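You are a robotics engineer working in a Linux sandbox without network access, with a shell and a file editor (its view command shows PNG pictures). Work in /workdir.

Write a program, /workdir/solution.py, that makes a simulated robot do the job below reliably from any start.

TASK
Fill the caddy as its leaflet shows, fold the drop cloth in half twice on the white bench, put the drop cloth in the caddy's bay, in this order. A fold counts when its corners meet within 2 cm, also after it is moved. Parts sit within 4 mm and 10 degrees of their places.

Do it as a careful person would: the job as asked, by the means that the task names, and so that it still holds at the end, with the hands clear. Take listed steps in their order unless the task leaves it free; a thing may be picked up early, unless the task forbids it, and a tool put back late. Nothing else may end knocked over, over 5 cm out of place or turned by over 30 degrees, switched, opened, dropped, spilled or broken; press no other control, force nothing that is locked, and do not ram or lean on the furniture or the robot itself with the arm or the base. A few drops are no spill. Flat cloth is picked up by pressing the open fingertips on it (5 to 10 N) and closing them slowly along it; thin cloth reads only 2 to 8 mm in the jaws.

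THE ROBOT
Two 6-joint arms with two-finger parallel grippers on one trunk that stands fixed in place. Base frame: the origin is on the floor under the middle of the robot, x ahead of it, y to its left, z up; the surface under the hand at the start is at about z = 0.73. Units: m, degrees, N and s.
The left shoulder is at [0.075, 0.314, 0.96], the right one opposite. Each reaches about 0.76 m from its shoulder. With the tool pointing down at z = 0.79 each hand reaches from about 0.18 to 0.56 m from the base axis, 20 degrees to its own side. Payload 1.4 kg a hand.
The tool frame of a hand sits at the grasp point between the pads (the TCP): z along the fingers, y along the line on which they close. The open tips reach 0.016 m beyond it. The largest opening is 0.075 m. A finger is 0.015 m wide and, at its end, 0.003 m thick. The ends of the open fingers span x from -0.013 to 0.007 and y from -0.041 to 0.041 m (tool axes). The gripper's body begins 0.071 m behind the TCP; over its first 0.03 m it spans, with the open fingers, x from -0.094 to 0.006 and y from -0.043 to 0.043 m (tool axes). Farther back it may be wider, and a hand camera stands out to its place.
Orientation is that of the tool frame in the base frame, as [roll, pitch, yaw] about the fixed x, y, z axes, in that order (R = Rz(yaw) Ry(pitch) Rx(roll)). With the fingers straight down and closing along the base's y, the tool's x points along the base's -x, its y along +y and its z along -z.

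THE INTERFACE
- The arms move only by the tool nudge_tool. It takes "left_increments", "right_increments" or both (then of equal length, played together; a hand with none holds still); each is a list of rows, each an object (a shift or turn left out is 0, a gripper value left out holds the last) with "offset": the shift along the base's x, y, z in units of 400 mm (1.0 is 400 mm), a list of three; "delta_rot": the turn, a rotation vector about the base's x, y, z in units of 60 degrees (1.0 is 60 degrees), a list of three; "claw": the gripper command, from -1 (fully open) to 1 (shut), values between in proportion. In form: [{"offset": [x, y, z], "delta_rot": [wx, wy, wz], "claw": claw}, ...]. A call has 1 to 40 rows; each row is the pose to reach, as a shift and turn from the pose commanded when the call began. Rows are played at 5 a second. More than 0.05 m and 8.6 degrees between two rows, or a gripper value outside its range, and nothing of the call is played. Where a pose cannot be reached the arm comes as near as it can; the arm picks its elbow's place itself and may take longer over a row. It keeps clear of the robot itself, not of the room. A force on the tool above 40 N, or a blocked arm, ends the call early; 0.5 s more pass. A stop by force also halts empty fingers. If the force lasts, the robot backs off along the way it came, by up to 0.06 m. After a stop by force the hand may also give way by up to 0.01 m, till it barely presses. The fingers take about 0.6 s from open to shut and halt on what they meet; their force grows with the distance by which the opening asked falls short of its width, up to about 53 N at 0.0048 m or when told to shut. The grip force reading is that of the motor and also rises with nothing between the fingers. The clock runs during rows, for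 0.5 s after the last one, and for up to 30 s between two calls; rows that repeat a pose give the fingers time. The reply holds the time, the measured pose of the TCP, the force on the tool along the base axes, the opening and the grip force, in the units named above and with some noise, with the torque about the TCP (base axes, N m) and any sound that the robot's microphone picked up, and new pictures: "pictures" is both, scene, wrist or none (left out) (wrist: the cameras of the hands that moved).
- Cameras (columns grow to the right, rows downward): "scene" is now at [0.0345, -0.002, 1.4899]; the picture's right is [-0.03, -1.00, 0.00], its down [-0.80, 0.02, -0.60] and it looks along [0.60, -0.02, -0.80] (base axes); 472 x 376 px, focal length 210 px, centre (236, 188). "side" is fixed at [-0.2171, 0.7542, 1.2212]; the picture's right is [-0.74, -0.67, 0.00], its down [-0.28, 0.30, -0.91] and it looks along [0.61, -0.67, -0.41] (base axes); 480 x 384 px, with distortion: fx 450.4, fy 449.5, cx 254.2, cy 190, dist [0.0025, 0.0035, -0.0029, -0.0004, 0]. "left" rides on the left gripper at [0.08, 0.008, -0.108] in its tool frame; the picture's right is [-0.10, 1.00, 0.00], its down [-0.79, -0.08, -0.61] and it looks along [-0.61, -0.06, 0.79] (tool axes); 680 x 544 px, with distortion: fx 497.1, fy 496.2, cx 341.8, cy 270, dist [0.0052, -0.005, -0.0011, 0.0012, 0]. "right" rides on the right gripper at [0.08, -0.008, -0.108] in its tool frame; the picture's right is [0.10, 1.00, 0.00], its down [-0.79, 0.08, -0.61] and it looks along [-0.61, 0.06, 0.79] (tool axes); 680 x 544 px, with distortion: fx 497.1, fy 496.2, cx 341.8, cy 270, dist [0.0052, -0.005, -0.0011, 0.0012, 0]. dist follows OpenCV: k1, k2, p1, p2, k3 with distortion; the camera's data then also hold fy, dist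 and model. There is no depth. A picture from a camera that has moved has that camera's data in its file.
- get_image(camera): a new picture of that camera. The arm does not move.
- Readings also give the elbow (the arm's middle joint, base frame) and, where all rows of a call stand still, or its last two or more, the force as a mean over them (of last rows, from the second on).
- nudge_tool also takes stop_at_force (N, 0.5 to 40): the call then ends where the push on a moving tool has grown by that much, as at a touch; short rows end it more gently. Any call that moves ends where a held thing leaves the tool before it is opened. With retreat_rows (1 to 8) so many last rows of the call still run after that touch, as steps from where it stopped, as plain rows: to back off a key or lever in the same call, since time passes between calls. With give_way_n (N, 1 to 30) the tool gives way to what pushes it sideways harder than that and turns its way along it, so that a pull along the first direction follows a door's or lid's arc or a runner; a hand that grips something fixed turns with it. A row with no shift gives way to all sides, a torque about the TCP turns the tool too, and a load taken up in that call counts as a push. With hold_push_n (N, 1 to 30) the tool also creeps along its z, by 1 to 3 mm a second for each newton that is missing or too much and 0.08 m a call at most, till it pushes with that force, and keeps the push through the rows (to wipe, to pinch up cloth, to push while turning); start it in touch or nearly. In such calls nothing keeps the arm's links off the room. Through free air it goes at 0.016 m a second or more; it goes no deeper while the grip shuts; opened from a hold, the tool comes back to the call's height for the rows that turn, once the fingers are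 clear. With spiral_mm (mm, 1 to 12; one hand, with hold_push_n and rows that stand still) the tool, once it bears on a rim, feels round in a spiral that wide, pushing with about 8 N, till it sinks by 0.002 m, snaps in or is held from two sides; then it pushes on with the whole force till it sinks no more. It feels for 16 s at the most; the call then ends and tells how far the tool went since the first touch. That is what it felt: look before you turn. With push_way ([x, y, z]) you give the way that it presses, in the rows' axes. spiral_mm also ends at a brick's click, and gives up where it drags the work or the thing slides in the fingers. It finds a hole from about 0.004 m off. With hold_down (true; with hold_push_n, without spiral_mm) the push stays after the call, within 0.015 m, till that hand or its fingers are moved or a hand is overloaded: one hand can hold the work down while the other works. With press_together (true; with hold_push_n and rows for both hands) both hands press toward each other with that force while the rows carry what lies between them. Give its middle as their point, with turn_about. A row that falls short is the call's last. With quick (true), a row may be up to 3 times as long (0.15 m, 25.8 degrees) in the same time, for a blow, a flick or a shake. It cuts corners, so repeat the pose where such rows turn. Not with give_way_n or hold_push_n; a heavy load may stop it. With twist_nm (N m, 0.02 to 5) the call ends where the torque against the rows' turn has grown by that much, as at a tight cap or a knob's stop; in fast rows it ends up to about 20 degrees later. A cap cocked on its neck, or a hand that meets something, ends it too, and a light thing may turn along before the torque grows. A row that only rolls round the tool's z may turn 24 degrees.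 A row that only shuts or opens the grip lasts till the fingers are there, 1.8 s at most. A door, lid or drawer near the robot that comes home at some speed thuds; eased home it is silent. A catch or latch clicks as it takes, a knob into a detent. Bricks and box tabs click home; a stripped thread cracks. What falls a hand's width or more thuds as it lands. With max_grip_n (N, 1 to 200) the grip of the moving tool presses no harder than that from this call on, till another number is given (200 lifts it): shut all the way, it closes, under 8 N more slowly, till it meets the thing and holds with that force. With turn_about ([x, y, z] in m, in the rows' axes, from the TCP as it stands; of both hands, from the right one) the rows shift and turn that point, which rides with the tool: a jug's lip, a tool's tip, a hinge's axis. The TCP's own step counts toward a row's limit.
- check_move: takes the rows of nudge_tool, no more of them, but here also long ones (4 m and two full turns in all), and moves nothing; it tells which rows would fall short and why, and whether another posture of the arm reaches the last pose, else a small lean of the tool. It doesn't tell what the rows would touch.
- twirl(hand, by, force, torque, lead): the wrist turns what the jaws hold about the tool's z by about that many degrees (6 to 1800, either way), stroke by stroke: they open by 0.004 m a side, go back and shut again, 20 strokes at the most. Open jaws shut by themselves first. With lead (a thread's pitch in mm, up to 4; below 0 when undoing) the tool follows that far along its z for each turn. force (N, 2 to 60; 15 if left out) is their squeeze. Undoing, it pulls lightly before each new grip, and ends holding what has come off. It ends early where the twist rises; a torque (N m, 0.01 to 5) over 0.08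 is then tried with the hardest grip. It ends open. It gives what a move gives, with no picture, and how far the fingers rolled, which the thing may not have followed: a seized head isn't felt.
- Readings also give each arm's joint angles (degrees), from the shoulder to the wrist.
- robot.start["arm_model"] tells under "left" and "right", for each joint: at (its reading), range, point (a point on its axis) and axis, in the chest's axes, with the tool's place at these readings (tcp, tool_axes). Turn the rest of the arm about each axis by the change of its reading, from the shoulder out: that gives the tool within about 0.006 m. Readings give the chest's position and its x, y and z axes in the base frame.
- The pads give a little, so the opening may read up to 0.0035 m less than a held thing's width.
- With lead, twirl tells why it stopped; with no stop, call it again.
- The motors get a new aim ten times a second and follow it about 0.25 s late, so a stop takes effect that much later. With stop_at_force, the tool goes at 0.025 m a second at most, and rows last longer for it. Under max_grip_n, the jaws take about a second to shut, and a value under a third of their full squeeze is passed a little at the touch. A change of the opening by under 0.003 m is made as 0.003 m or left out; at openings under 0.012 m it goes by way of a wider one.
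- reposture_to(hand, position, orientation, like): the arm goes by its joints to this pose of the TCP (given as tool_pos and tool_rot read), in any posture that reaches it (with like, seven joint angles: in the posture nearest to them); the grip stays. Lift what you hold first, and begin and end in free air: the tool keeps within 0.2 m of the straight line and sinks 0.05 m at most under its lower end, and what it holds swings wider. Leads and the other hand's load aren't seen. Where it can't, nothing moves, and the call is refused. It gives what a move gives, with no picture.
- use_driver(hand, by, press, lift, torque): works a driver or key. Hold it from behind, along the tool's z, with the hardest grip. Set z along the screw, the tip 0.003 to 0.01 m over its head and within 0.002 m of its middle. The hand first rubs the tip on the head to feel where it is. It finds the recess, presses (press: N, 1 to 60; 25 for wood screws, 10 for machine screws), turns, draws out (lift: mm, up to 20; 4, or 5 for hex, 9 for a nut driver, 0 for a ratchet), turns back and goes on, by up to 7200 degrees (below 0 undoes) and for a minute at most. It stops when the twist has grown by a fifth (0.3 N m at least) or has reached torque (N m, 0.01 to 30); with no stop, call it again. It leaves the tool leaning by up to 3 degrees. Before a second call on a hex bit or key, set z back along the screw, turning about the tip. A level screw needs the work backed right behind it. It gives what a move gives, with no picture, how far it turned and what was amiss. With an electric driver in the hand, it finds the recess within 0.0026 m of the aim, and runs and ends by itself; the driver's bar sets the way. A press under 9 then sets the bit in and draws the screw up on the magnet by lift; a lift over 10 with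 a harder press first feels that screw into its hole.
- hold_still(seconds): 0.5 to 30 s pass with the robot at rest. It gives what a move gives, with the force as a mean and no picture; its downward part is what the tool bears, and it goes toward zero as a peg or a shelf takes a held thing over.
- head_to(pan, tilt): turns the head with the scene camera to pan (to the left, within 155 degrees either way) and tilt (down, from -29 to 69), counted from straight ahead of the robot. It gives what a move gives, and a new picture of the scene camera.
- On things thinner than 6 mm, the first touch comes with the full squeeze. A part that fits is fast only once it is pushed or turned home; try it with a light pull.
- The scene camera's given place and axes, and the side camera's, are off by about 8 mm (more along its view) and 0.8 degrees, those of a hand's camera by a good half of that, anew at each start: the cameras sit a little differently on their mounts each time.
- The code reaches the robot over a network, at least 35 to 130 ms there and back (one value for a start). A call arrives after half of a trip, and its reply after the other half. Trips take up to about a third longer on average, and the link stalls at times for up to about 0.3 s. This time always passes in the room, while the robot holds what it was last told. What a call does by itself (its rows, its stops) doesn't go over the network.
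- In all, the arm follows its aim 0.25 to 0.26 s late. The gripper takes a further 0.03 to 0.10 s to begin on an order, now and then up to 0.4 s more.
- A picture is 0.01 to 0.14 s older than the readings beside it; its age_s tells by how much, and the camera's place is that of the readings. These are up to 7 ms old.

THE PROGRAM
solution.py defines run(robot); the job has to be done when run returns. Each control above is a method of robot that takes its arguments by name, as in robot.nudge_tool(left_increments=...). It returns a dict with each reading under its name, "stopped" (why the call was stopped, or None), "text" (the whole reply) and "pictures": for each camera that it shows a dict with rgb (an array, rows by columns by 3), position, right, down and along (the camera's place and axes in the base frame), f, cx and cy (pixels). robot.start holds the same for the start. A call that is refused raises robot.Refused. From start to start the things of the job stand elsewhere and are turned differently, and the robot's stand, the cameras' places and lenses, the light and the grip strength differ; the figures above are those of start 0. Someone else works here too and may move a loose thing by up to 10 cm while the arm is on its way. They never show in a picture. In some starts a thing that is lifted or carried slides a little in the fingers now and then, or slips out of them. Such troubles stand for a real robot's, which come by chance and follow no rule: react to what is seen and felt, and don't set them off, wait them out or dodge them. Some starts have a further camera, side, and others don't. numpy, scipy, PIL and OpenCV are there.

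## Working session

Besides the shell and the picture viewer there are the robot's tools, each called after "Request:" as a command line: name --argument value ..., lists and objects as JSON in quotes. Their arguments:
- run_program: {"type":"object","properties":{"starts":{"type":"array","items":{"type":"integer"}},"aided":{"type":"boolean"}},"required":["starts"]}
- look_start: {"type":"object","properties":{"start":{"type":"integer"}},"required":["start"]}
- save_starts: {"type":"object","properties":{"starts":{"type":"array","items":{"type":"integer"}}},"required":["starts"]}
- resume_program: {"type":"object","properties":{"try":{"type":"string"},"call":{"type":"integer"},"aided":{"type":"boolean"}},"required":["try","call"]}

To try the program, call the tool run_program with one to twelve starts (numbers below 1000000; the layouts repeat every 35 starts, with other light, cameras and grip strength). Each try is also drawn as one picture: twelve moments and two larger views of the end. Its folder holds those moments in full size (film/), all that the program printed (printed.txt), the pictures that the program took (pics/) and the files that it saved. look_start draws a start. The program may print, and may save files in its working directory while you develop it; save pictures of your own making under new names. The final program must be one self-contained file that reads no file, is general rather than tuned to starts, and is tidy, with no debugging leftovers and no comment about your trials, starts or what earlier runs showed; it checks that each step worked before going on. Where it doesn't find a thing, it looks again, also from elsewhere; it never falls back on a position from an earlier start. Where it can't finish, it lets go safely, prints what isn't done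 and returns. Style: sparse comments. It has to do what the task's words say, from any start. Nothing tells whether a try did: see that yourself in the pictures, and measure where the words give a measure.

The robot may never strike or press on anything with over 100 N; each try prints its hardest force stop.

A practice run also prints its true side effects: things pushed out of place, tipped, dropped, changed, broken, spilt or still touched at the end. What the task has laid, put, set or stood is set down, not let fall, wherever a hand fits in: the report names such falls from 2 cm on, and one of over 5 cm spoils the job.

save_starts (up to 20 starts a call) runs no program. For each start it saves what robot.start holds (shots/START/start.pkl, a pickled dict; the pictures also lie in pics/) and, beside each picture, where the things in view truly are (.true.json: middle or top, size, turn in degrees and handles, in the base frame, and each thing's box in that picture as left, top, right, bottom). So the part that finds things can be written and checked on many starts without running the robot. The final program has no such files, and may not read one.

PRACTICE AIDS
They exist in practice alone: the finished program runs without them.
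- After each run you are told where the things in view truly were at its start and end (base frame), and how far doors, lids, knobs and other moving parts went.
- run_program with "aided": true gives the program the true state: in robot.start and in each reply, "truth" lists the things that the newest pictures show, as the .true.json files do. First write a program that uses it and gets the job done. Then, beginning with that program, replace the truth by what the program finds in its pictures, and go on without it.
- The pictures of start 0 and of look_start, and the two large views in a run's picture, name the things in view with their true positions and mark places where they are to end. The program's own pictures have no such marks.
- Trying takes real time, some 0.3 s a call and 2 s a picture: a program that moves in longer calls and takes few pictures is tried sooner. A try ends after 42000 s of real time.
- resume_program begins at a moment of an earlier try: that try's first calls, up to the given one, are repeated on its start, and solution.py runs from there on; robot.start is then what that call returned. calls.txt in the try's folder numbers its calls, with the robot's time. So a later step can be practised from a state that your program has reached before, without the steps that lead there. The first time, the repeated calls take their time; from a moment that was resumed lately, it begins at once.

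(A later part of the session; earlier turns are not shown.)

Request:
run_program --starts '[1,2,3,5,7,8,12,13,15,16]' --aided true

```text
start 1: the program ran to its end; ended at 153 s after 91 calls; force stops 0; side effects: none; picture: runs/020_start1/film.png
truly, at the start (base frame, m): paint caddy middle [0.388, -0.405, 0.748], turned -81.0 degrees; red paint pot middle [0.282, 0.275, 0.764], turned -7.0 degrees; yellow paint pot middle [0.55, 0.272, 0.745], turned 87.0 degrees; green paint pot middle [0.23, 0.196, 0.764], turned 110.0 degrees; blue paint pot middle [0.359, 0.35, 0.752], turned -53.0 degrees; black paint pot middle [0.302, 0.342, 0.752], turned 129.0 degrees; stencil brush middle [0.475, 0.298, 0.791], turned -90.0 degrees; stencil brush middle [0.475, 0.246, 0.791], turned -90.0 degrees; stencil brush middle [0.475, 0.194, 0.791], turned -90.0 degrees; drop cloth middle [0.395, -0.02, 0.731], its own corners [[0.195, 0.127, 0.731], [0.197, -0.168, 0.731], [0.593, -0.166, 0.731], [0.593, 0.125, 0.731]], 99% lying open; white bench top [0.495, -0.27, 0.73], turned -90.0 degrees; caddy's bay top [0.442, -0.397, 0.736], turned -81.0 degrees; brown project board middle [0.37, 0.245, 0.745], turned -90.0 degrees; paint caddy leaflet middle [0.714, -0.039, 0.863], turned -90.0 degrees
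truly, at the end (base frame, m): paint caddy middle [0.388, -0.405, 0.748], turned -81.0 degrees; red paint pot middle [0.282, 0.275, 0.764], turned -7.0 degrees; yellow paint pot middle [0.55, 0.272, 0.745], turned 87.0 degrees; green paint pot middle [0.23, 0.196, 0.764], turned 110.0 degrees; blue paint pot middle [0.359, 0.35, 0.752], turned -53.0 degrees; white paint pot middle [0.17, 0.306, 0.752], turned 88.0 degrees; black paint pot middle [0.302, 0.342, 0.752], turned 129.0 degrees; stencil brush middle [0.475, 0.298, 0.791], turned -90.0 degrees; stencil brush middle [0.475, 0.246, 0.791], turned -90.0 degrees; stencil brush middle [0.475, 0.194, 0.791], turned -90.0 degrees; drop cloth middle [0.392, -0.04, 0.741], its own corners [[0.309, -0.149, 0.731], [0.311, -0.121, 0.731], [0.403, -0.065, 0.732], [0.323, 0.023, 0.731]], 28% lying open; white bench top [0.495, -0.27, 0.73], turned -90.0 degrees; paint caddy leaflet middle [0.714, -0.039, 0.863], turned -90.0 degrees; brown project board middle [0.37, 0.245, 0.745], turned -90.0 degrees; tile collage leaflet middle [0.564, 0.03, 0.508], turned -90.0 degrees
ERR

start 2: the program ran to its end; ended at 128 s after 59 calls; force stops 0; side effects: none; picture: runs/020_start2/film.png
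truly, at the start (base frame, m): paint caddy middle [0.532, -0.352, 0.748], turned -73.0 degrees; red paint pot middle [0.638, 0.333, 0.745], turned 95.0 degrees; yellow paint pot middle [0.51, 0.31, 0.764], turned 71.0 degrees; green paint pot middle [0.354, 0.388, 0.745], turned 7.0 degrees; blue paint pot middle [0.295, 0.261, 0.752], turned -104.0 degrees; white paint pot middle [0.542, 0.205, 0.752], turned -159.0 degrees; black paint pot middle [0.552, 0.422, 0.752], turned 22.0 degrees; stencil brush middle [0.557, 0.351, 0.791], turned -84.0 degrees; stencil brush middle [0.563, 0.3, 0.791], turned -84.0 degrees; stencil brush middle [0.568, 0.248, 0.791], turned -84.0 degrees; drop cloth middle [0.445, 0.03, 0.731], its own corners [[0.245, 0.177, 0.731], [0.247, -0.118, 0.731], [0.643, -0.116, 0.731], [0.643, 0.175, 0.731]], 99% lying open; white bench top [0.545, -0.22, 0.73], turned -90.0 degrees; caddy's bay top [0.585, -0.336, 0.736], turned -73.0 degrees; brown project board middle [0.459, 0.288, 0.745], turned -84.0 degrees
truly, at the end (base frame, m): paint caddy middle [0.532, -0.352, 0.748], turned -73.0 degrees; red paint pot middle [0.638, 0.333, 0.745], turned 95.0 degrees; yellow paint pot middle [0.51, 0.31, 0.764], turned 71.0 degrees; green paint pot middle [0.354, 0.388, 0.745], turned 7.0 degrees; blue paint pot middle [0.295, 0.261, 0.752], turned -104.0 degrees; white paint pot middle [0.542, 0.205, 0.752], turned -159.0 degrees; black paint pot middle [0.552, 0.422, 0.752], turned 22.0 degrees; stencil brush middle [0.557, 0.351, 0.791], turned -84.0 degrees; stencil brush middle [0.563, 0.3, 0.791], turned -84.0 degrees; stencil brush middle [0.568, 0.248, 0.791], turned -84.0 degrees; drop cloth middle [0.388, 0.024, 0.739], its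 own corners [[0.311, -0.077, 0.732], [0.325, -0.081, 0.731], [0.382, 0.036, 0.731], [0.275, 0.03, 0.732]], 29% lying open; white bench top [0.545, -0.22, 0.73], turned -90.0 degrees; caddy's bay top [0.585, -0.336, 0.736], turned -73.0 degrees
ERR

start 3: the program ran to its end; ended at 238 s after 129 calls; force stops 0; side effects: none; picture: runs/020_start3/film.png
truly, at the start (base frame, m): paint caddy middle [0.483, -0.323, 0.748], turned 82.0 degrees; red paint pot middle [0.518, 0.361, 0.752], turned 51.0 degrees; yellow paint pot middle [0.646, 0.196, 0.752], turned -145.0 degrees; green paint pot middle [0.62, 0.272, 0.752], turned 55.0 degrees; blue paint pot middle [0.488, 0.179, 0.764], turned -91.0 degrees; white paint pot middle [0.393, 0.356, 0.745], turned 176.0 degrees; black paint pot middle [0.305, 0.362, 0.752], turned -56.0 degrees; stencil brush middle [0.543, 0.273, 0.791], turned -94.0 degrees; stencil brush middle [0.539, 0.221, 0.791], turned -94.0 degrees; stencil brush middle [0.535, 0.169, 0.791], turned -94.0 degrees; drop cloth middle [0.495, -0.02, 0.731], its own corners [[0.295, 0.127, 0.731], [0.297, -0.168, 0.731], [0.693, -0.166, 0.731], [0.693, 0.125, 0.731]], 99% lying open; white bench top [0.595, -0.27, 0.73], turned -90.0 degrees; caddy's bay top [0.428, -0.316, 0.736], turned 82.0 degrees; brown project board middle [0.434, 0.229, 0.745], turned -94.0 degrees
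truly, at the end (base frame, m): paint caddy middle [0.483, -0.323, 0.748], turned 82.0 degrees; red paint pot middle [0.518, 0.361, 0.752], turned 51.0 degrees; yellow paint pot middle [0.646, 0.196, 0.752], turned -145.0 degrees; green paint pot middle [0.62, 0.272, 0.752], turned 55.0 degrees; blue paint pot middle [0.488, 0.179, 0.764], turned -91.0 degrees; white paint pot middle [0.393, 0.356, 0.745], turned 176.0 degrees; black paint pot middle [0.305, 0.362, 0.752], turned -56.0 degrees; stencil brush middle [0.543, 0.273, 0.791], turned -94.0 degrees; stencil brush middle [0.539, 0.221, 0.791], turned -94.0 degrees; stencil brush middle [0.535, 0.169, 0.791], turned -94.0 degrees; drop cloth middle [0.41, -0.312, 0.746], its own corners [[0.315, -0.266, 0.75], [0.338, -0.259, 0.744], [0.335, -0.252, 0.737], [0.321, -0.266, 0.74]], 23% lying open; white bench top [0.595, -0.27, 0.73], turned -90.0 degrees; caddy's bay top [0.428, -0.316, 0.736], turned 82.0 degrees

start 5: the program ran to its end; ended at 200 s after 113 calls; force stops 0; side effects: none; picture: runs/020_start5/film.png
truly, at the start (base frame, m): paint caddy middle [0.509, -0.343, 0.748], turned 167.0 degrees; red paint pot middle [0.387, 0.524, 0.752], turned 116.0 degrees; yellow paint pot middle [0.31, 0.499, 0.752], turned -164.0 degrees; green paint pot middle [0.612, 0.471, 0.745], turned -72.0 degrees; blue paint pot middle [0.448, 0.435, 0.764], turned 38.0 degrees; white paint pot middle [0.331, 0.28, 0.753], turned -127.0 degrees; black paint pot middle [0.325, 0.405, 0.764], turned 84.0 degrees; stencil brush middle [0.535, 0.432, 0.791], turned -87.0 degrees; stencil brush middle [0.538, 0.38, 0.791], turned -87.0 degrees; stencil brush middle [0.541, 0.328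, 0.791], turned -87.0 degrees; drop cloth middle [0.445, 0.13, 0.731], its own corners [[0.245, 0.277, 0.731], [0.247, -0.018, 0.731], [0.643, -0.016, 0.731], [0.643, 0.275, 0.731]], 99% lying open; white bench top [0.545, -0.12, 0.73], turned -90.0 degrees; brown project board middle [0.433, 0.375, 0.745], turned -87.0 degrees
truly, at the end (base frame, m): paint caddy middle [0.509, -0.343, 0.748], turned 167.0 degrees; red paint pot middle [0.387, 0.524, 0.752], turned 116.0 degrees; yellow paint pot middle [0.31, 0.499, 0.752], turned -164.0 degrees; green paint pot middle [0.612, 0.471, 0.745], turned -72.0 degrees; blue paint pot middle [0.448, 0.435, 0.764], turned 38.0 degrees; white paint pot middle [0.421, 0.279, 0.752], turned -79.0 degrees; black paint pot middle [0.325, 0.405, 0.764], turned 84.0 degrees; stencil brush middle [0.535, 0.432, 0.791], turned -87.0 degrees; stencil brush middle [0.538, 0.38, 0.791], turned -87.0 degrees; stencil brush middle [0.541, 0.328, 0.791], turned -87.0 degrees; drop cloth middle [0.494, -0.399, 0.75], its own corners [[0.489, -0.298, 0.74], [0.484, -0.301, 0.751], [0.461, -0.292, 0.743], [0.478, -0.296, 0.737]], 20% lying open; white bench top [0.545, -0.12, 0.73], turned -90.0 degrees; caddy's bay top [0.497, -0.396, 0.736], turned 167.0 degrees

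start 7: the program ran to its end; ended at 157 s after 80 calls; force stops 0; side effects: none; picture: runs/020_start7/film.png
truly, at the start (base frame, m): paint caddy middle [0.419, -0.316, 0.748], turned -94.0 degrees; red paint pot middle [0.333, 0.286, 0.764], turned 71.0 degrees; yellow paint pot middle [0.566, 0.276, 0.752], turned 147.0 degrees; green paint pot middle [0.38, 0.372, 0.752], turned 52.0 degrees; blue paint pot middle [0.483, 0.399, 0.752], turned -45.0 degrees; white paint pot middle [0.235, 0.415, 0.752], turned -143.0 degrees; black paint pot middle [0.268, 0.224, 0.764], turned -127.0 degrees; stencil brush middle [0.469, 0.334, 0.791], turned -85.0 degrees; stencil brush middle [0.474, 0.283, 0.791], turned -85.0 degrees; stencil brush middle [0.479, 0.231, 0.791], turned -85.0 degrees; drop cloth middle [0.431, 0.046, 0.732], its own corners [[0.24, 0.199, 0.75], [0.226, -0.092, 0.731], [0.623, -0.109, 0.731], [0.635, 0.181, 0.731]], 100% lying open; white bench top [0.545, -0.22, 0.73], turned -90.0 degrees; caddy's bay top [0.474, -0.319, 0.736], turned -94.0 degrees; brown project board middle [0.369, 0.273, 0.745], turned -85.0 degrees
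truly, at the end (base frame, m): paint caddy middle [0.419, -0.316, 0.748], turned -94.0 degrees; red paint pot middle [0.333, 0.286, 0.764], turned 71.0 degrees; yellow paint pot middle [0.566, 0.276, 0.752], turned 147.0 degrees; green paint pot middle [0.38, 0.372, 0.752], turned 52.0 degrees; blue paint pot middle [0.483, 0.399, 0.752], turned -45.0 degrees; white paint pot middle [0.235, 0.415, 0.752], turned -143.0 degrees; black paint pot middle [0.268, 0.224, 0.764], turned -127.0 degrees; stencil brush middle [0.469, 0.334, 0.791], turned -85.0 degrees; stencil brush middle [0.474, 0.283, 0.791], turned -85.0 degrees; stencil brush middle [0.479, 0.231, 0.791], turned -85.0 degrees; drop cloth middle [0.457, -0.315, 0.746], its own corners [[0.364, -0.273, 0.741], [0.373, -0.303, 0.737], [0.373, -0.297, 0.737], [0.37, -0.279, 0.737]], 21% lying open; white bench top [0.545, -0.22, 0.73], turned -90.0 degrees; caddy's bay top [0.474, -0.319, 0.736], turned -94.0 degrees; brown project board middle [0.369, 0.273, 0.745], turned -85.0 degrees

start 8: the program ran to its end; ended at 129 s after 77 calls; force stops 0; side effects: drop cloth is still touched; picture: runs/020_start8/film.png
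truly, at the start (base frame, m): paint caddy middle [0.437, -0.273, 0.748], turned -94.0 degrees; red paint pot middle [0.31, 0.425, 0.752], turned -180.0 degrees; yellow paint pot middle [0.407, 0.43, 0.752], turned 80.0 degrees; green paint pot middle [0.593, 0.278, 0.745], turned -83.0 degrees; blue paint pot middle [0.293, 0.256, 0.764], turned 173.0 degrees; white paint pot middle [0.55, 0.4, 0.752], turned -136.0 degrees; black paint pot middle [0.21, 0.289, 0.752], turned -1.0 degrees; stencil brush middle [0.515, 0.341, 0.791], turned -84.0 degrees; stencil brush middle [0.521, 0.29, 0.791], turned -84.0 degrees; stencil brush middle [0.526, 0.238, 0.791], turned -84.0 degrees; drop cloth middle [0.445, 0.049, 0.731], its own corners [[0.236, 0.182, 0.731], [0.257, -0.112, 0.731], [0.653, -0.083, 0.731], [0.632, 0.206, 0.731]], 100% lying open; caddy's bay top [0.492, -0.277, 0.736], turned -94.0 degrees; brown project board middle [0.416, 0.279, 0.745], turned -84.0 degrees
truly, at the end (base frame, m): paint caddy middle [0.437, -0.274, 0.748], turned -94.0 degrees; red paint pot middle [0.31, 0.425, 0.752], turned -180.0 degrees; yellow paint pot middle [0.407, 0.43, 0.752], turned 80.0 degrees; green paint pot middle [0.593, 0.278, 0.745], turned -83.0 degrees; blue paint pot middle [0.293, 0.256, 0.764], turned 173.0 degrees; white paint pot middle [0.55, 0.4, 0.752], turned -136.0 degrees; black paint pot middle [0.21, 0.289, 0.752], turned -1.0 degrees; stencil brush middle [0.515, 0.341, 0.791], turned -84.0 degrees; stencil brush middle [0.521, 0.29, 0.791], turned -84.0 degrees; stencil brush middle [0.526, 0.238, 0.791], turned -84.0 degrees; drop cloth middle [0.438, -0.025, 0.798], its own corners [[0.511, 0.042, 0.731], [0.334, -0.05, 0.733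], [0.333, -0.06, 0.731], [0.512, 0.02, 0.731]], 18% lying open; white bench top [0.545, -0.22, 0.73], turned -90.0 degrees; caddy's bay top [0.492, -0.278, 0.736], turned -94.0 degrees; brown project board middle [0.416, 0.279, 0.745], turned -84.0 degrees; paint caddy leaflet middle [0.773, 0.022, 0.863], turned -89.0 degrees
ERR

start 12: the program ran to its end; ended at 115 s after 78 calls; force stops 0; side effects: drop cloth is still touched; picture: runs/020_start12/film.png
truly, at the start (base frame, m): paint caddy middle [0.463, -0.342, 0.748], turned -95.0 degrees; red paint pot middle [0.3, 0.4, 0.752], turned 131.0 degrees; yellow paint pot middle [0.246, 0.281, 0.764], turned 99.0 degrees; green paint pot middle [0.268, 0.222, 0.764], turned -112.0 degrees; blue paint pot middle [0.575, 0.367, 0.752], turned 54.0 degrees; white paint pot middle [0.485, 0.413, 0.752], turned -81.0 degrees; black paint pot middle [0.553, 0.236, 0.752], turned -104.0 degrees; stencil brush middle [0.487, 0.341, 0.791], turned -87.0 degrees; stencil brush middle [0.49, 0.289, 0.791], turned -87.0 degrees; stencil brush middle [0.493, 0.237, 0.791], turned -87.0 degrees; drop cloth middle [0.445, 0.03, 0.731], its own corners [[0.245, 0.177, 0.731], [0.247, -0.118, 0.731], [0.643, -0.116, 0.731], [0.643, 0.175, 0.731]], 99% lying open; white bench top [0.545, -0.22, 0.73], turned -90.0 degrees; caddy's bay top [0.518, -0.347, 0.736], turned -95.0 degrees; brown project board middle [0.385, 0.283, 0.745], turned -87.0 degrees
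truly, at the end (base frame, m): paint caddy middle [0.463, -0.342, 0.748], turned -95.0 degrees; red paint pot middle [0.3, 0.4, 0.752], turned 131.0 degrees; yellow paint pot middle [0.246, 0.281, 0.764], turned 99.0 degrees; green paint pot middle [0.268, 0.222, 0.764], turned -112.0 degrees; blue paint pot middle [0.575, 0.367, 0.752], turned 54.0 degrees; white paint pot middle [0.485, 0.413, 0.752], turned -81.0 degrees; black paint pot middle [0.553, 0.236, 0.752], turned -104.0 degrees; stencil brush middle [0.487, 0.341, 0.791], turned -87.0 degrees; stencil brush middle [0.49, 0.289, 0.791], turned -87.0 degrees; stencil brush middle [0.493, 0.237, 0.791], turned -87.0 degrees; drop cloth middle [0.449, 0.034, 0.798], its own corners [[0.39, 0.047, 0.733], [0.486, -0.045, 0.733], [0.491, -0.044, 0.732], [0.389, 0.049, 0.731]], 15% lying open; white bench top [0.545, -0.22, 0.73], turned -90.0 degrees; caddy's bay top [0.518, -0.347, 0.736], turned -95.0 degrees; brown project board middle [0.385, 0.283, 0.745], turned -87.0 degrees; paint caddy leaflet middle [0.771, 0.034, 0.863], turned -90.0 degrees
ERR

start 13: the program ran to its end; ended at 146 s after 84 calls; force stops 0; side effects: none; picture: runs/020_start13/film.png
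truly, at the start (base frame, m): paint caddy middle [0.467, -0.285, 0.748], turned -172.0 degrees; red paint pot middle [0.314, 0.478, 0.752], turned 119.0 degrees; yellow paint pot middle [0.387, 0.371, 0.764], turned -169.0 degrees; green paint pot middle [0.574, 0.453, 0.752], turned -55.0 degrees; blue paint pot middle [0.566, 0.374, 0.752], turned -176.0 degrees; white paint pot middle [0.475, 0.53, 0.752], turned -91.0 degrees; black paint pot middle [0.427, 0.317, 0.764], turned -116.0 degrees; stencil brush middle [0.486, 0.424, 0.791], turned -94.0 degrees; stencil brush middle [0.483, 0.372, 0.791], turned -94.0 degrees; stencil brush middle [0.479, 0.32, 0.791], turned -94.0 degrees; drop cloth middle [0.445, 0.13, 0.731], its own corners [[0.245, 0.277, 0.731], [0.247, -0.018, 0.731], [0.643, -0.016, 0.731], [0.643, 0.275, 0.731]], 99% lying open; white bench top [0.545, -0.12, 0.73], turned -90.0 degrees; caddy's bay top [0.474, -0.34, 0.736], turned -172.0 degrees; brown project board middle [0.378, 0.38, 0.745], turned -94.0 degrees
truly, at the end (base frame, m): paint caddy middle [0.467, -0.285, 0.748], turned -172.0 degrees; red paint pot middle [0.314, 0.478, 0.752], turned 119.0 degrees; yellow paint pot middle [0.387, 0.371, 0.764], turned -169.0 degrees; green paint pot middle [0.574, 0.453, 0.752], turned -55.0 degrees; blue paint pot middle [0.566, 0.374, 0.752], turned -176.0 degrees; white paint pot middle [0.475, 0.53, 0.752], turned -91.0 degrees; black paint pot middle [0.427, 0.317, 0.764], turned -116.0 degrees; stencil brush middle [0.486, 0.424, 0.791], turned -94.0 degrees; stencil brush middle [0.483, 0.372, 0.791], turned -94.0 degrees; stencil brush middle [0.479, 0.32, 0.791], turned -94.0 degrees; drop cloth middle [0.422, 0.067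, 0.735], its own corners [[0.365, 0.168, 0.731], [0.355, 0.162, 0.737], [0.349, 0.159, 0.736], [0.357, 0.158, 0.732]], 26% lying open; white bench top [0.545, -0.12, 0.73], turned -90.0 degrees; caddy's bay top [0.474, -0.34, 0.736], turned -172.0 degrees; brown project board middle [0.378, 0.38, 0.745], turned -94.0 degrees
ERR

start 15: the program ran to its end; ended at 120 s after 77 calls; force stops 0; side effects: drop cloth is still touched; picture: runs/020_start15/film.png
truly, at the start (base frame, m): paint caddy middle [0.398, -0.405, 0.748], turned 14.0 degrees; red paint pot middle [0.582, 0.341, 0.745], turned 93.0 degrees; yellow paint pot middle [0.458, 0.252, 0.764], turned 102.0 degrees; green paint pot middle [0.354, 0.42, 0.752], turned -46.0 degrees; blue paint pot middle [0.591, 0.286, 0.752], turned 74.0 degrees; white paint pot middle [0.467, 0.431, 0.752], turned -70.0 degrees; black paint pot middle [0.412, 0.223, 0.764], turned -72.0 degrees; stencil brush middle [0.497, 0.347, 0.791], turned -85.0 degrees; stencil brush middle [0.502, 0.295, 0.791], turned -85.0 degrees; stencil brush middle [0.506, 0.243, 0.791], turned -85.0 degrees; drop cloth middle [0.445, 0.03, 0.731], its own corners [[0.245, 0.177, 0.731], [0.247, -0.118, 0.731], [0.643, -0.116, 0.731], [0.643, 0.175, 0.731]], 99% lying open; white bench top [0.545, -0.22, 0.73], turned -90.0 degrees; caddy's bay top [0.385, -0.351, 0.736], turned 14.0 degrees; brown project board middle [0.397, 0.286, 0.745], turned -85.0 degrees
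truly, at the end (base frame, m): paint caddy middle [0.398, -0.405, 0.748], turned 14.0 degrees; red paint pot middle [0.582, 0.341, 0.745], turned 93.0 degrees; yellow paint pot middle [0.458, 0.252, 0.764], turned 102.0 degrees; green paint pot middle [0.354, 0.42, 0.752], turned -46.0 degrees; blue paint pot middle [0.591, 0.286, 0.752], turned 74.0 degrees; white paint pot middle [0.467, 0.431, 0.752], turned -70.0 degrees; black paint pot middle [0.412, 0.223, 0.764], turned -72.0 degrees; stencil brush middle [0.497, 0.347, 0.791], turned -85.0 degrees; stencil brush middle [0.502, 0.295, 0.791], turned -85.0 degrees; stencil brush middle [0.506, 0.243, 0.791], turned -85.0 degrees; drop cloth middle [0.442, 0.031, 0.796], its own corners [[0.379, 0.074, 0.733], [0.485, -0.052, 0.733], [0.489, -0.051, 0.732], [0.383, 0.073, 0.731]], 17% lying open; white bench top [0.545, -0.22, 0.73], turned -90.0 degrees; caddy's bay top [0.385, -0.351, 0.736], turned 14.0 degrees; brown project board middle [0.397, 0.286, 0.745], turned -85.0 degrees; paint caddy leaflet middle [0.76, 0.026, 0.863], turned -87.0 degrees
ERR

start 16: the program ran to its end; ended at 157 s after 87 calls; force stops 0; side effects: none; picture: runs/020_start16/film.png
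truly, at the start (base frame, m): paint caddy middle [0.483, -0.393, 0.748], turned 79.0 degrees; red paint pot middle [0.581, 0.352, 0.752], turned 19.0 degrees; yellow paint pot middle [0.272, 0.334, 0.752], turned 32.0 degrees; green paint pot middle [0.412, 0.368, 0.752], turned 144.0 degrees; blue paint pot middle [0.596, 0.193, 0.752], turned -18.0 degrees; white paint pot middle [0.401, 0.254, 0.764], turned 37.0 degrees; black paint pot middle [0.237, 0.202, 0.764], turned -17.0 degrees; stencil brush middle [0.474, 0.279, 0.791], turned -95.0 degrees; stencil brush middle [0.47, 0.227, 0.791], turned -95.0 degrees; stencil brush middle [0.466, 0.176, 0.791], turned -95.0 degrees; drop cloth middle [0.445, -0.02, 0.731], its own corners [[0.245, 0.127, 0.731], [0.247, -0.168, 0.731], [0.643, -0.166, 0.731], [0.643, 0.125, 0.731]], 99% lying open; white bench top [0.545, -0.27, 0.73], turned -90.0 degrees; caddy's bay top [0.429, -0.383, 0.736], turned 79.0 degrees; brown project board middle [0.365, 0.236, 0.745], turned -95.0 degrees
truly, at the end (base frame, m): paint caddy middle [0.483, -0.393, 0.748], turned 79.0 degrees; red paint pot middle [0.581, 0.352, 0.752], turned 19.0 degrees; yellow paint pot middle [0.272, 0.334, 0.752], turned 32.0 degrees; green paint pot middle [0.412, 0.368, 0.752], turned 144.0 degrees; blue paint pot middle [0.596, 0.193, 0.752], turned -18.0 degrees; white paint pot middle [0.401, 0.254, 0.764], turned 37.0 degrees; black paint pot middle [0.237, 0.202, 0.764], turned -17.0 degrees; stencil brush middle [0.474, 0.279, 0.791], turned -95.0 degrees; stencil brush middle [0.47, 0.227, 0.791], turned -95.0 degrees; stencil brush middle [0.466, 0.176, 0.791], turned -95.0 degrees; drop cloth middle [0.367, -0.01, 0.741],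 its own corners [[0.313, -0.15, 0.731], [0.338, -0.103, 0.732], [0.397, -0.023, 0.731], [0.27, 0.063, 0.731]], 31% lying open; white bench top [0.545, -0.27, 0.73], turned -90.0 degrees; paint caddy leaflet middle [0.765, 0.046, 0.863], turned -85.0 degrees; brown project board middle [0.365, 0.236, 0.745], turned -95.0 degrees; tile collage leaflet middle [0.614, 0.03, 0.508], turned -90.0 degrees
ERR
```

```bash
cd /workdir; for s in 1 2 3 5 7 8 12 13 15 16; do echo "== $s"; grep -E ">>|FOLD1 err|Error|Trouble|Blocked|Dropped" runs/020_start$s/log.txt | cut -c1-210; done
```

```text
== 1
   FOLD1 errors 0.042 [array([-0.001,  0.002,  0.002]), array([-0.007,  0.001,  0.001])] centre off [ 0.009 -0.011]
   >> widths 0.0026 0.0019 (0.05, 0.04, 0.01, 8) [[-17,18],[13,25],[2,25],[-8,24]]
   >> widths 0.0026 0.0019 (0.05, 0.052000000000000005, 0.01, 8) [[-15,19],[12,26],[2,27],[-5,26]]
   >> widths 0.0026 0.0019 (0.05, 0.064, 0.01, 8) [[-15,20],[12,26],[1,27],[-4,29]]
   >> FOLD2 173 [[-14,-75,0],[-17,-47,0],[63,25,1],[-31,97,0]] z 1
    if spread(c) > 70: raise Trouble('too bad')
<run_path>.Trouble: too bad
== 2
   FOLD1 errors 0.042 [array([-0.001,  0.003,  0.002]), array([-0.007,  0.002,  0.001])] centre off [ 0.008 -0.007]
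   >> widths 0.0028 0.0042 (0.05, 0.034, 0.012, 8) [[-16,18],[16,19],[6,23],[-4,27]]
   >> FOLD2 133 [[-2,-55,0],[12,-57,-1],[47,69,-1],[-57,43,0]] z 1
    if spread(c) > 70: raise Trouble('too bad')
<run_path>.Trouble: too bad
== 3
   FOLD1 errors 0.042 [array([-0.002,  0.002,  0.002]), array([-0.006,  0.003,  0.   ])] centre off [ 0.008 -0.008]
   >> widths 0.0031 0.0078 (0.05, 0.044, 0.012, 8) [[-18,11],[25,15],[20,15],[-16,10]]
   >> widths 0.0031 0.0039 (0.05, 0.055999999999999994, 0.012, 8) [[-32,7],[45,6],[34,8],[-30,6]]
   >> FOLD2 30 [[-7,-1,2],[22,-4,0],[-6,4,-1],[-8,2,0]] z 1
   >> pressed dz -1.6 tilt -0.6
   >> gather (0.06, 0.014, 0.006, 8, 1, 15) w 0.0143 10 [[0,-4,3],[0,-1,-2],[0,5,-1],[0,0,2]] z 1
   >> corners from tip [[-4,-9],[-4,-6],[-4,0],[-4,-5]] tip went 36
   >> lifted w 0.0117 76 [[13,3,34],[-4,-9,-30],[-21,0,-34],[13,5,29]] z 1
   >> FREE 39 [[-17,8,-1],[12,-5,1],[-13,7,-1],[18,-10,1]] z 1
   >> pressed dz -1.0 tilt -0.3
   >> gather (0.05, 0.012, 0.0045, 8, 0.5, 15) w 0.0122 16 [[0,5,1],[0,0,-1],[1,6,0],[-1,-10,-1]] z 1
   >> corners from tip [[-5,-5],[-6,-10],[-5,-4],[-7,-20]] tip went 37
   >> lifted w 0.0104 77 [[15,13,50],[-1,-7,-16],[-17,5,-20],[2,-11,-15]] z 1
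   >> FREE 35 [[6,2,2],[4,-4,-1],[-19,11,-1],[9,-9,0]] z 1
   >> pressed dz -1.1 tilt -0.1
   >> gather (0.06, 0.012, 0.0045, 8, 1, 200) w 0.0091 18 [[0,-5,2],[-2,-1,2],[0,11,-5],[2,-5,0]] z 6
   >> corners from tip [[-5,-19],[-7,-15],[-5,-3],[-3,-19]] tip went 73
   >> lifted w 0.0086 18 [[0,-6,2],[-2,0,3],[1,11,-5],[2,-5,1]] z 74
   >> bay cost 0.90 flip 1
   >> hang 18 [[6,1,2],[0,-2,4],[-11,-1,-4],[5,3,0]] z 280
   >> over 18 [[3,-5,2],[-2,0,4],[-5,10,-5],[4,-5,1]] z 212
   >> laid 35 [[10,-6,6],[-21,3,-9],[1,8,1],[11,-6,3]] z 13
   >> BAY topple -20 28 [[7,-11,7],[-3,10,1],[-10,6,-6],[6,-5,-3]] z 7
   >> in bay [[34,119,20],[44,97,14],[50,101,7],[35,113,10]]
== 5
   FOLD1 errors 0.042 [array([-0.005,  0.002,  0.002]), array([-0.004,  0.002,  0.001])] centre off [0.013 0.013]
   >> widths 0.002 0.0 (0.06, 0.04, 0.014, 8) [[-5,30],[2,31],[1,30],[-4,27]]
   >> widths 0.002 0.0026 (0.06, 0.052000000000000005, 0.014, 8) [[-21,25],[24,23],[13,24],[-23,22]]
   >> widths 0.002 0.0033 (0.06, 0.064, 0.014, 8) [[-20,27],[39,22],[13,29],[-15,26]]
   >> FOLD2 29 [[8,8,-5],[13,-4,8],[-16,-4,3],[-5,1,-4]] z 1
   >> pressed dz -2.4 tilt -0.6
   >> gather (0.05, 0.012, 0.0045, 8, 0.5, 15) w 0.0079 47 [[2,10,-17],[1,-6,4],[-3,-5,27],[0,0,-15]] z 2
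   >> corners from tip [[0,-18],[-1,-2],[-5,-3],[-2,-9]] tip went 33
   >> lifted w 0.005 46 [[3,11,-16],[1,-7,4],[-7,-5,26],[2,0,-14]] z 57
   >> bay cost 1.31 flip 1
   >> hang 46 [[-1,11,-16],[2,-5,5],[-3,-6,27],[2,1,-14]] z 274
   >> over 47 [[6,7,-18],[-2,-6,5],[-6,1,27],[2,-2,-14]] z 212
   >> laid 47 [[3,10,-17],[-1,-6,4],[-1,-5,27],[-1,2,-14]] z 19
   >> BAY topple 0 29 [[11,1,-3],[7,-3,8],[-18,1,0],[0,1,-6]] z 7
   >> in bay [[30,-95,10],[35,-90,21],[59,-94,13],[42,-94,7]]
== 7
   FOLD1 errors 0.042 [array([-0.002,  0.002,  0.002]), array([-0.005,  0.003,  0.001])] centre off [ 0.007 -0.008]
   >> widths 0.0019 0.0029 (0.04, 0.044, 0.008, 8) [[-21,7],[30,13],[17,14],[-17,7]]
   >> FOLD2 42 [[-9,-8,2],[28,10,-1],[-9,-1,-1],[-10,-2,1]] z 1
   >> pressed dz -0.4 tilt -0.2
   >> gather (0.064, 0.018, 0.0045, 12, 0.5, 200) w 0.0064 14 [[-2,-6,4],[2,4,-5],[0,1,-2],[0,1,1]] z 1
   >> corners from tip [[-7,-23],[-3,-13],[-5,-16],[-5,-16]] tip went 43
   >> lifted w 0.0064 13 [[-2,-6,4],[2,4,-4],[1,1,-1],[0,1,1]] z 73
   >> bay cost 0.90 flip 1
   >> hang 14 [[5,-2,5],[-4,2,-4],[-1,0,-1],[-1,-1,1]] z 265
   >> over 14 [[1,-6,5],[0,4,-5],[0,1,-1],[-1,0,1]] z 195
   >> laid 14 [[-1,-5,6],[2,3,-5],[0,1,-1],[-1,0,1]] z 17
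   >> BAY topple 20 32 [[-15,-7,3],[15,4,-1],[9,4,-1],[-9,-1,-1]] z 7
   >> in bay [[-39,-113,11],[-10,-102,7],[-16,-102,7],[-34,-107,7]]
== 8
   FOLD1 errors 0.042 [array([-0.002,  0.003,  0.002]), array([-0.002,  0.004,  0.001])] centre off [0.018 0.017]
   >> widths 0.0028 0.0018 (0.06, 0.036, 0.01, 6) [[-25,10],[12,15],[5,18],[-4,27]]
   >> widths 0.0028 0.0 (0.06, 0.048, 0.01, 6) [[-22,10],[5,19],[0,22],[-4,27]]
   >> widths 0.0028 0.0 (0.06, 0.06, 0.01, 6) [[-23,11],[5,20],[1,22],[-4,27]]
<run_path>.Trouble: lost
== 12
   FOLD1 errors 0.042 [array([-0.005, -0.   ,  0.002]), array([-0.006,  0.   ,  0.001])] centre off [ 0.026 -0.033]
   >> widths 0.0032 0.0 (0.07, 0.04, 0.01, 8) [[-7,38],[3,32],[4,28],[-5,34]]
   >> widths 0.0032 0.0 (0.07, 0.052000000000000005, 0.01, 8) [[-7,39],[3,32],[4,28],[-6,37]]
   >> widths 0.0032 0.0 (0.07, 0.064, 0.01, 8) [[-8,42],[3,32],[4,28],[-7,39]]
<run_path>.Trouble: lost
== 13
   FOLD1 errors 0.042 [array([-0.006,  0.002,  0.003]), array([-0.004,  0.001,  0.001])] centre off [0.011 0.01 ]
   >> widths 0.0027 0.01 (0.05, 0.048, 0.01, 8) [[-18,19],[25,20],[19,20],[-15,16]]
   >> widths 0.0027 0.009 (0.05, 0.06, 0.01, 8) [[-34,11],[41,12],[34,12],[-32,8]]
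   >> widths 0.0027 0.0103 (0.05, 0.07200000000000001, 0.01, 8) [[-51,3],[65,5],[51,6],[-50,-1]]
   >> FOLD2 19 [[9,5,-3],[-1,1,3],[-8,-1,2],[0,-4,-2]] z 1
    raise Trouble(f'no free way for the {arm.name} hand')
<run_path>.Trouble: no free way for the right hand
== 15
   FOLD1 errors 0.042 [array([-0.009, -0.   ,  0.002]), array([-0.006,  0.   ,  0.002])] centre off [ 0.026 -0.026]
   >> widths 0.0027 0.0 (0.07, 0.032, 0.012, 6) [[-3,30],[4,29],[4,26],[-3,27]]
   >> widths 0.0027 0.0 (0.07, 0.044, 0.012, 6) [[-4,33],[4,29],[4,26],[-4,28]]
   >> widths 0.0027 0.0 (0.07, 0.056, 0.012, 6) [[-5,35],[4,29],[4,26],[-4,31]]
<run_path>.Trouble: lost
== 16
   FOLD1 errors 0.042 [array([0.003, 0.012, 0.001]), array([-0.012,  0.011,  0.001])] centre off [ 0.03  -0.016]
   >> widths 0.0022 0.0 (0.05, 0.04, 0.012, 10) [[-4,25],[-1,22],[0,22],[-1,19]]
   >> widths 0.0022 0.0 (0.05, 0.052000000000000005, 0.012, 10) [[-5,26],[1,23],[0,22],[-2,22]]
   >> widths 0.0022 0.0017 (0.05, 0.064, 0.012, 10) [[-45,4],[-5,27],[-4,26],[-7,20]]
   >> FOLD2 217 [[2,-98,0],[18,-47,1],[61,42,0],[-80,103,0]] z 1
    if spread(c) > 70: raise Trouble('too bad')
<run_path>.Trouble: too bad
```

```bash
cd /workdir && cat dev/sheet.py; grep -E "CLOTH" runs/020_start7/log.txt | cut -c1-90; ls runs/020_start7/pics | tr '\n' ' '
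```

```text
# sheet.py run cam calls... -> /tmp/s.png ; cam may be a list like side,left ; crop via env CROP=x0,y0,x1,y1 (side/scene), K scale
exec(open('/workdir/dev/lib.py').read())
run,cams=sys.argv[1],sys.argv[2].split(',');C=calls(run);want=[int(x) for x in sys.argv[3:]]
crop=[int(x) for x in os.environ['CROP'].split(',')] if 'CROP' in os.environ else None
W=int(os.environ.get('W',400));ims=[]
for i in want:
    for j in range(i,len(C)):
        p=C[j][2].get('pictures') or {}
        hit=[c for c in cams if c in p]
        if hit:
            for c in hit:
                im=cv2.imdecode(p[c]['rgb'],1)[...,::-1]
                if crop: im=im[crop[1]:crop[3],crop[0]:crop[2]]
                im=cv2.resize(im,(W,int(W*im.shape[0]/im.shape[1])),interpolation=cv2.INTER_CUBIC if W>im.shape[1] else cv2.INTER_AREA).copy()
                cv2.putText(im,f'{j} {c}',(4,16),0,.5,(0,0,255),2);ims.append(im)
            break
n=int(os.environ.get('N',4));h=max(i.shape[0] for i in ims)
out=np.zeros((h*((len(ims)+n-1)//n),W*n,3),np.uint8)
for k,im in enumerate(ims): out[h*(k//n):h*(k//n)+im.shape[0],W*(k%n):W*(k%n+1)]=im
cv2.imwrite(os.environ.get('O','/tmp/s.png'),out)
   CLOTH pinched 10 t 23 [[0.258, 0.194, 0.75], [0.247, -0.097, 0.731], [0.602, -0.114, 0.
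   CLOTH arc 12 t 28 [[0.428, 0.199, 0.752], [0.411, -0.098, 0.743], [0.413, -0.098, 0.743
   CLOTH arc 14 t 33 [[0.193, -0.038, 0.756], [0.435, -0.21, 0.757], [0.438, -0.21, 0.756]
   CLOTH arc 16 t 35 [[0.213, -0.027, 0.731], [0.451, -0.207, 0.731], [0.454, -0.205, 0.73
   CLOTH arc 18 t 40 [[0.238, -0.002, 0.733], [0.476, -0.181, 0.733], [0.482, -0.179, 0.73
   CLOTH FOLD1 22 t 43 [[0.238, -0.001, 0.733], [0.473, -0.182, 0.733], [0.479, -0.18, 0.7
   CLOTH C up 33 t 68 [[0.251, 0.011, 0.733], [0.49, -0.161, 0.733], [0.495, -0.162, 0.732
   CLOTH pinched 44 t 84 [[0.259, -0.008, 0.733], [0.457, -0.154, 0.733], [0.474, -0.159, 
   CLOTH arc 46 t 89 [[0.356, -0.084, 0.752], [0.381, -0.096, 0.764], [0.383, -0.094, 0.74
   CLOTH arc 48 t 92 [[0.271, -0.071, 0.766], [0.3, -0.069, 0.778], [0.3, -0.068, 0.762], 
   CLOTH arc 50 t 95 [[0.281, -0.077, 0.731], [0.34, -0.074, 0.732], [0.308, -0.073, 0.731
   CLOTH arc 52 t 99 [[0.318, -0.087, 0.735], [0.357, -0.074, 0.731], [0.318, -0.079, 0.73
   CLOTH FOLD2 55 t 107 [[0.315, -0.085, 0.734], [0.355, -0.074, 0.731], [0.316, -0.078, 0
   CLOTH gather (0.064, 0.018, 0.0045, 12, 0.5, 200) w 0.0064 68 t 135 [[0.342, -0.088, 0.
   CLOTH lifted w 0.0064 70 t 137 [[0.357, -0.078, 0.811], [0.363, -0.069, 0.803], [0.361,
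   CLOTH hang 72 t 141 [[0.393, -0.038, 1.004], [0.398, -0.029, 0.995], [0.396, -0.032, 0.
   CLOTH over 74 t 147 [[0.52, -0.384, 0.935], [0.53, -0.383, 0.925], [0.527, -0.383, 0.92
   CLOTH laid 76 t 152 [[0.372, -0.298, 0.758], [0.38, -0.302, 0.747], [0.378, -0.3, 0.751
   CLOTH BAY topple 20 79 t 155 [[0.364, -0.273, 0.741], [0.373, -0.303, 0.737], [0.373, -
000_left.json 000_left.png 000_right.json 000_right.png 000_scene.json 000_scene.png 000_side.json 000_side.png 001_scene.json 001_scene.png 006_left.json 006_left.png 006_right.json 006_right.png 011_left.json 011_left.png 011_right.json 011_right.png 012_scene.json 012_scene.png 013_left.json 013_left.png 013_right.json 013_right.png 013_scene.json 013_scene.png 014_side.json 014_side.png 015_left.json 015_left.png 015_right.json 015_right.png 015_scene.json 015_scene.png 016_side.json 016_side.png 017_scene.json 017_scene.png 018_side.json 018_side.png 019_left.json 019_left.png 019_right.json 019_right.png 019_scene.json 019_scene.png 020_scene.json 020_scene.png 022_left.json 022_left.png 022_right.json 022_right.png 023_side.json 023_side.png 024_scene.json 024_scene.png 030_left.json 030_left.png 031_left.json 031_left.png 036_left.json 036_left.png 039_scene.json 039_scene.png 043_right.json 043_right.png 044_right.json 044_right.png 049_right.json 049_right.png 051_right.json 051_right.png 052_scene.json 052_scene.png 053_left.json 053_left.png 053_right.json 053_right.png 053_scene.json 053_scene.png 054_side.json 054_side.png 055_left.json 055_left.png 055_right.json 055_right.png 055_scene.json 055_scene.png 056_side.json 056_side.png 057_scene.json 057_scene.png 058_side.json 058_side.png 059_left.json 059_left.png 059_right.json 059_right.png 059_scene.json 059_scene.png 060_scene.json 060_scene.png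 063_left.json 063_left.png 063_right.json 063_right.png 064_side.json 064_side.png 072_right.json 072_right.png 073_right.json 073_right.png 074_right.json 074_right.png 077_right.json 077_right.png 079_right.json 079_right.png 081_side.json 081_side.png 082_right.json 082_right.png 083_side.json 083_side.png 084_right.json 084_right.png 086_side.json 086_side.png 088_side.json 088_side.png 089_right.json 089_right.png 091_side.json 091_side.png 093_right.json 093_right.png 094_side.json 094_side.png 095_right.json 095_right.png 
```

```bash
cd /workdir && python - <<'E'
import cv2,numpy as np
ims=[cv2.resize(cv2.imread(f'runs/020_start7/pics/{n}_right.png'),(510,408),interpolation=cv2.INTER_AREA) for n in ('073','074','077','079','082','084','089','093','095')]
cv2.imwrite('/tmp/s.png',np.vstack([np.hstack(ims[i:i+3]) for i in (0,3,6)]))
E
ls runs/020_start7/pics | tail -12 | tr '\n' ' '
```

```text
088_side.json 088_side.png 089_right.json 089_right.png 091_side.json 091_side.png 093_right.json 093_right.png 094_side.json 094_side.png 095_right.json 095_right.png 
```

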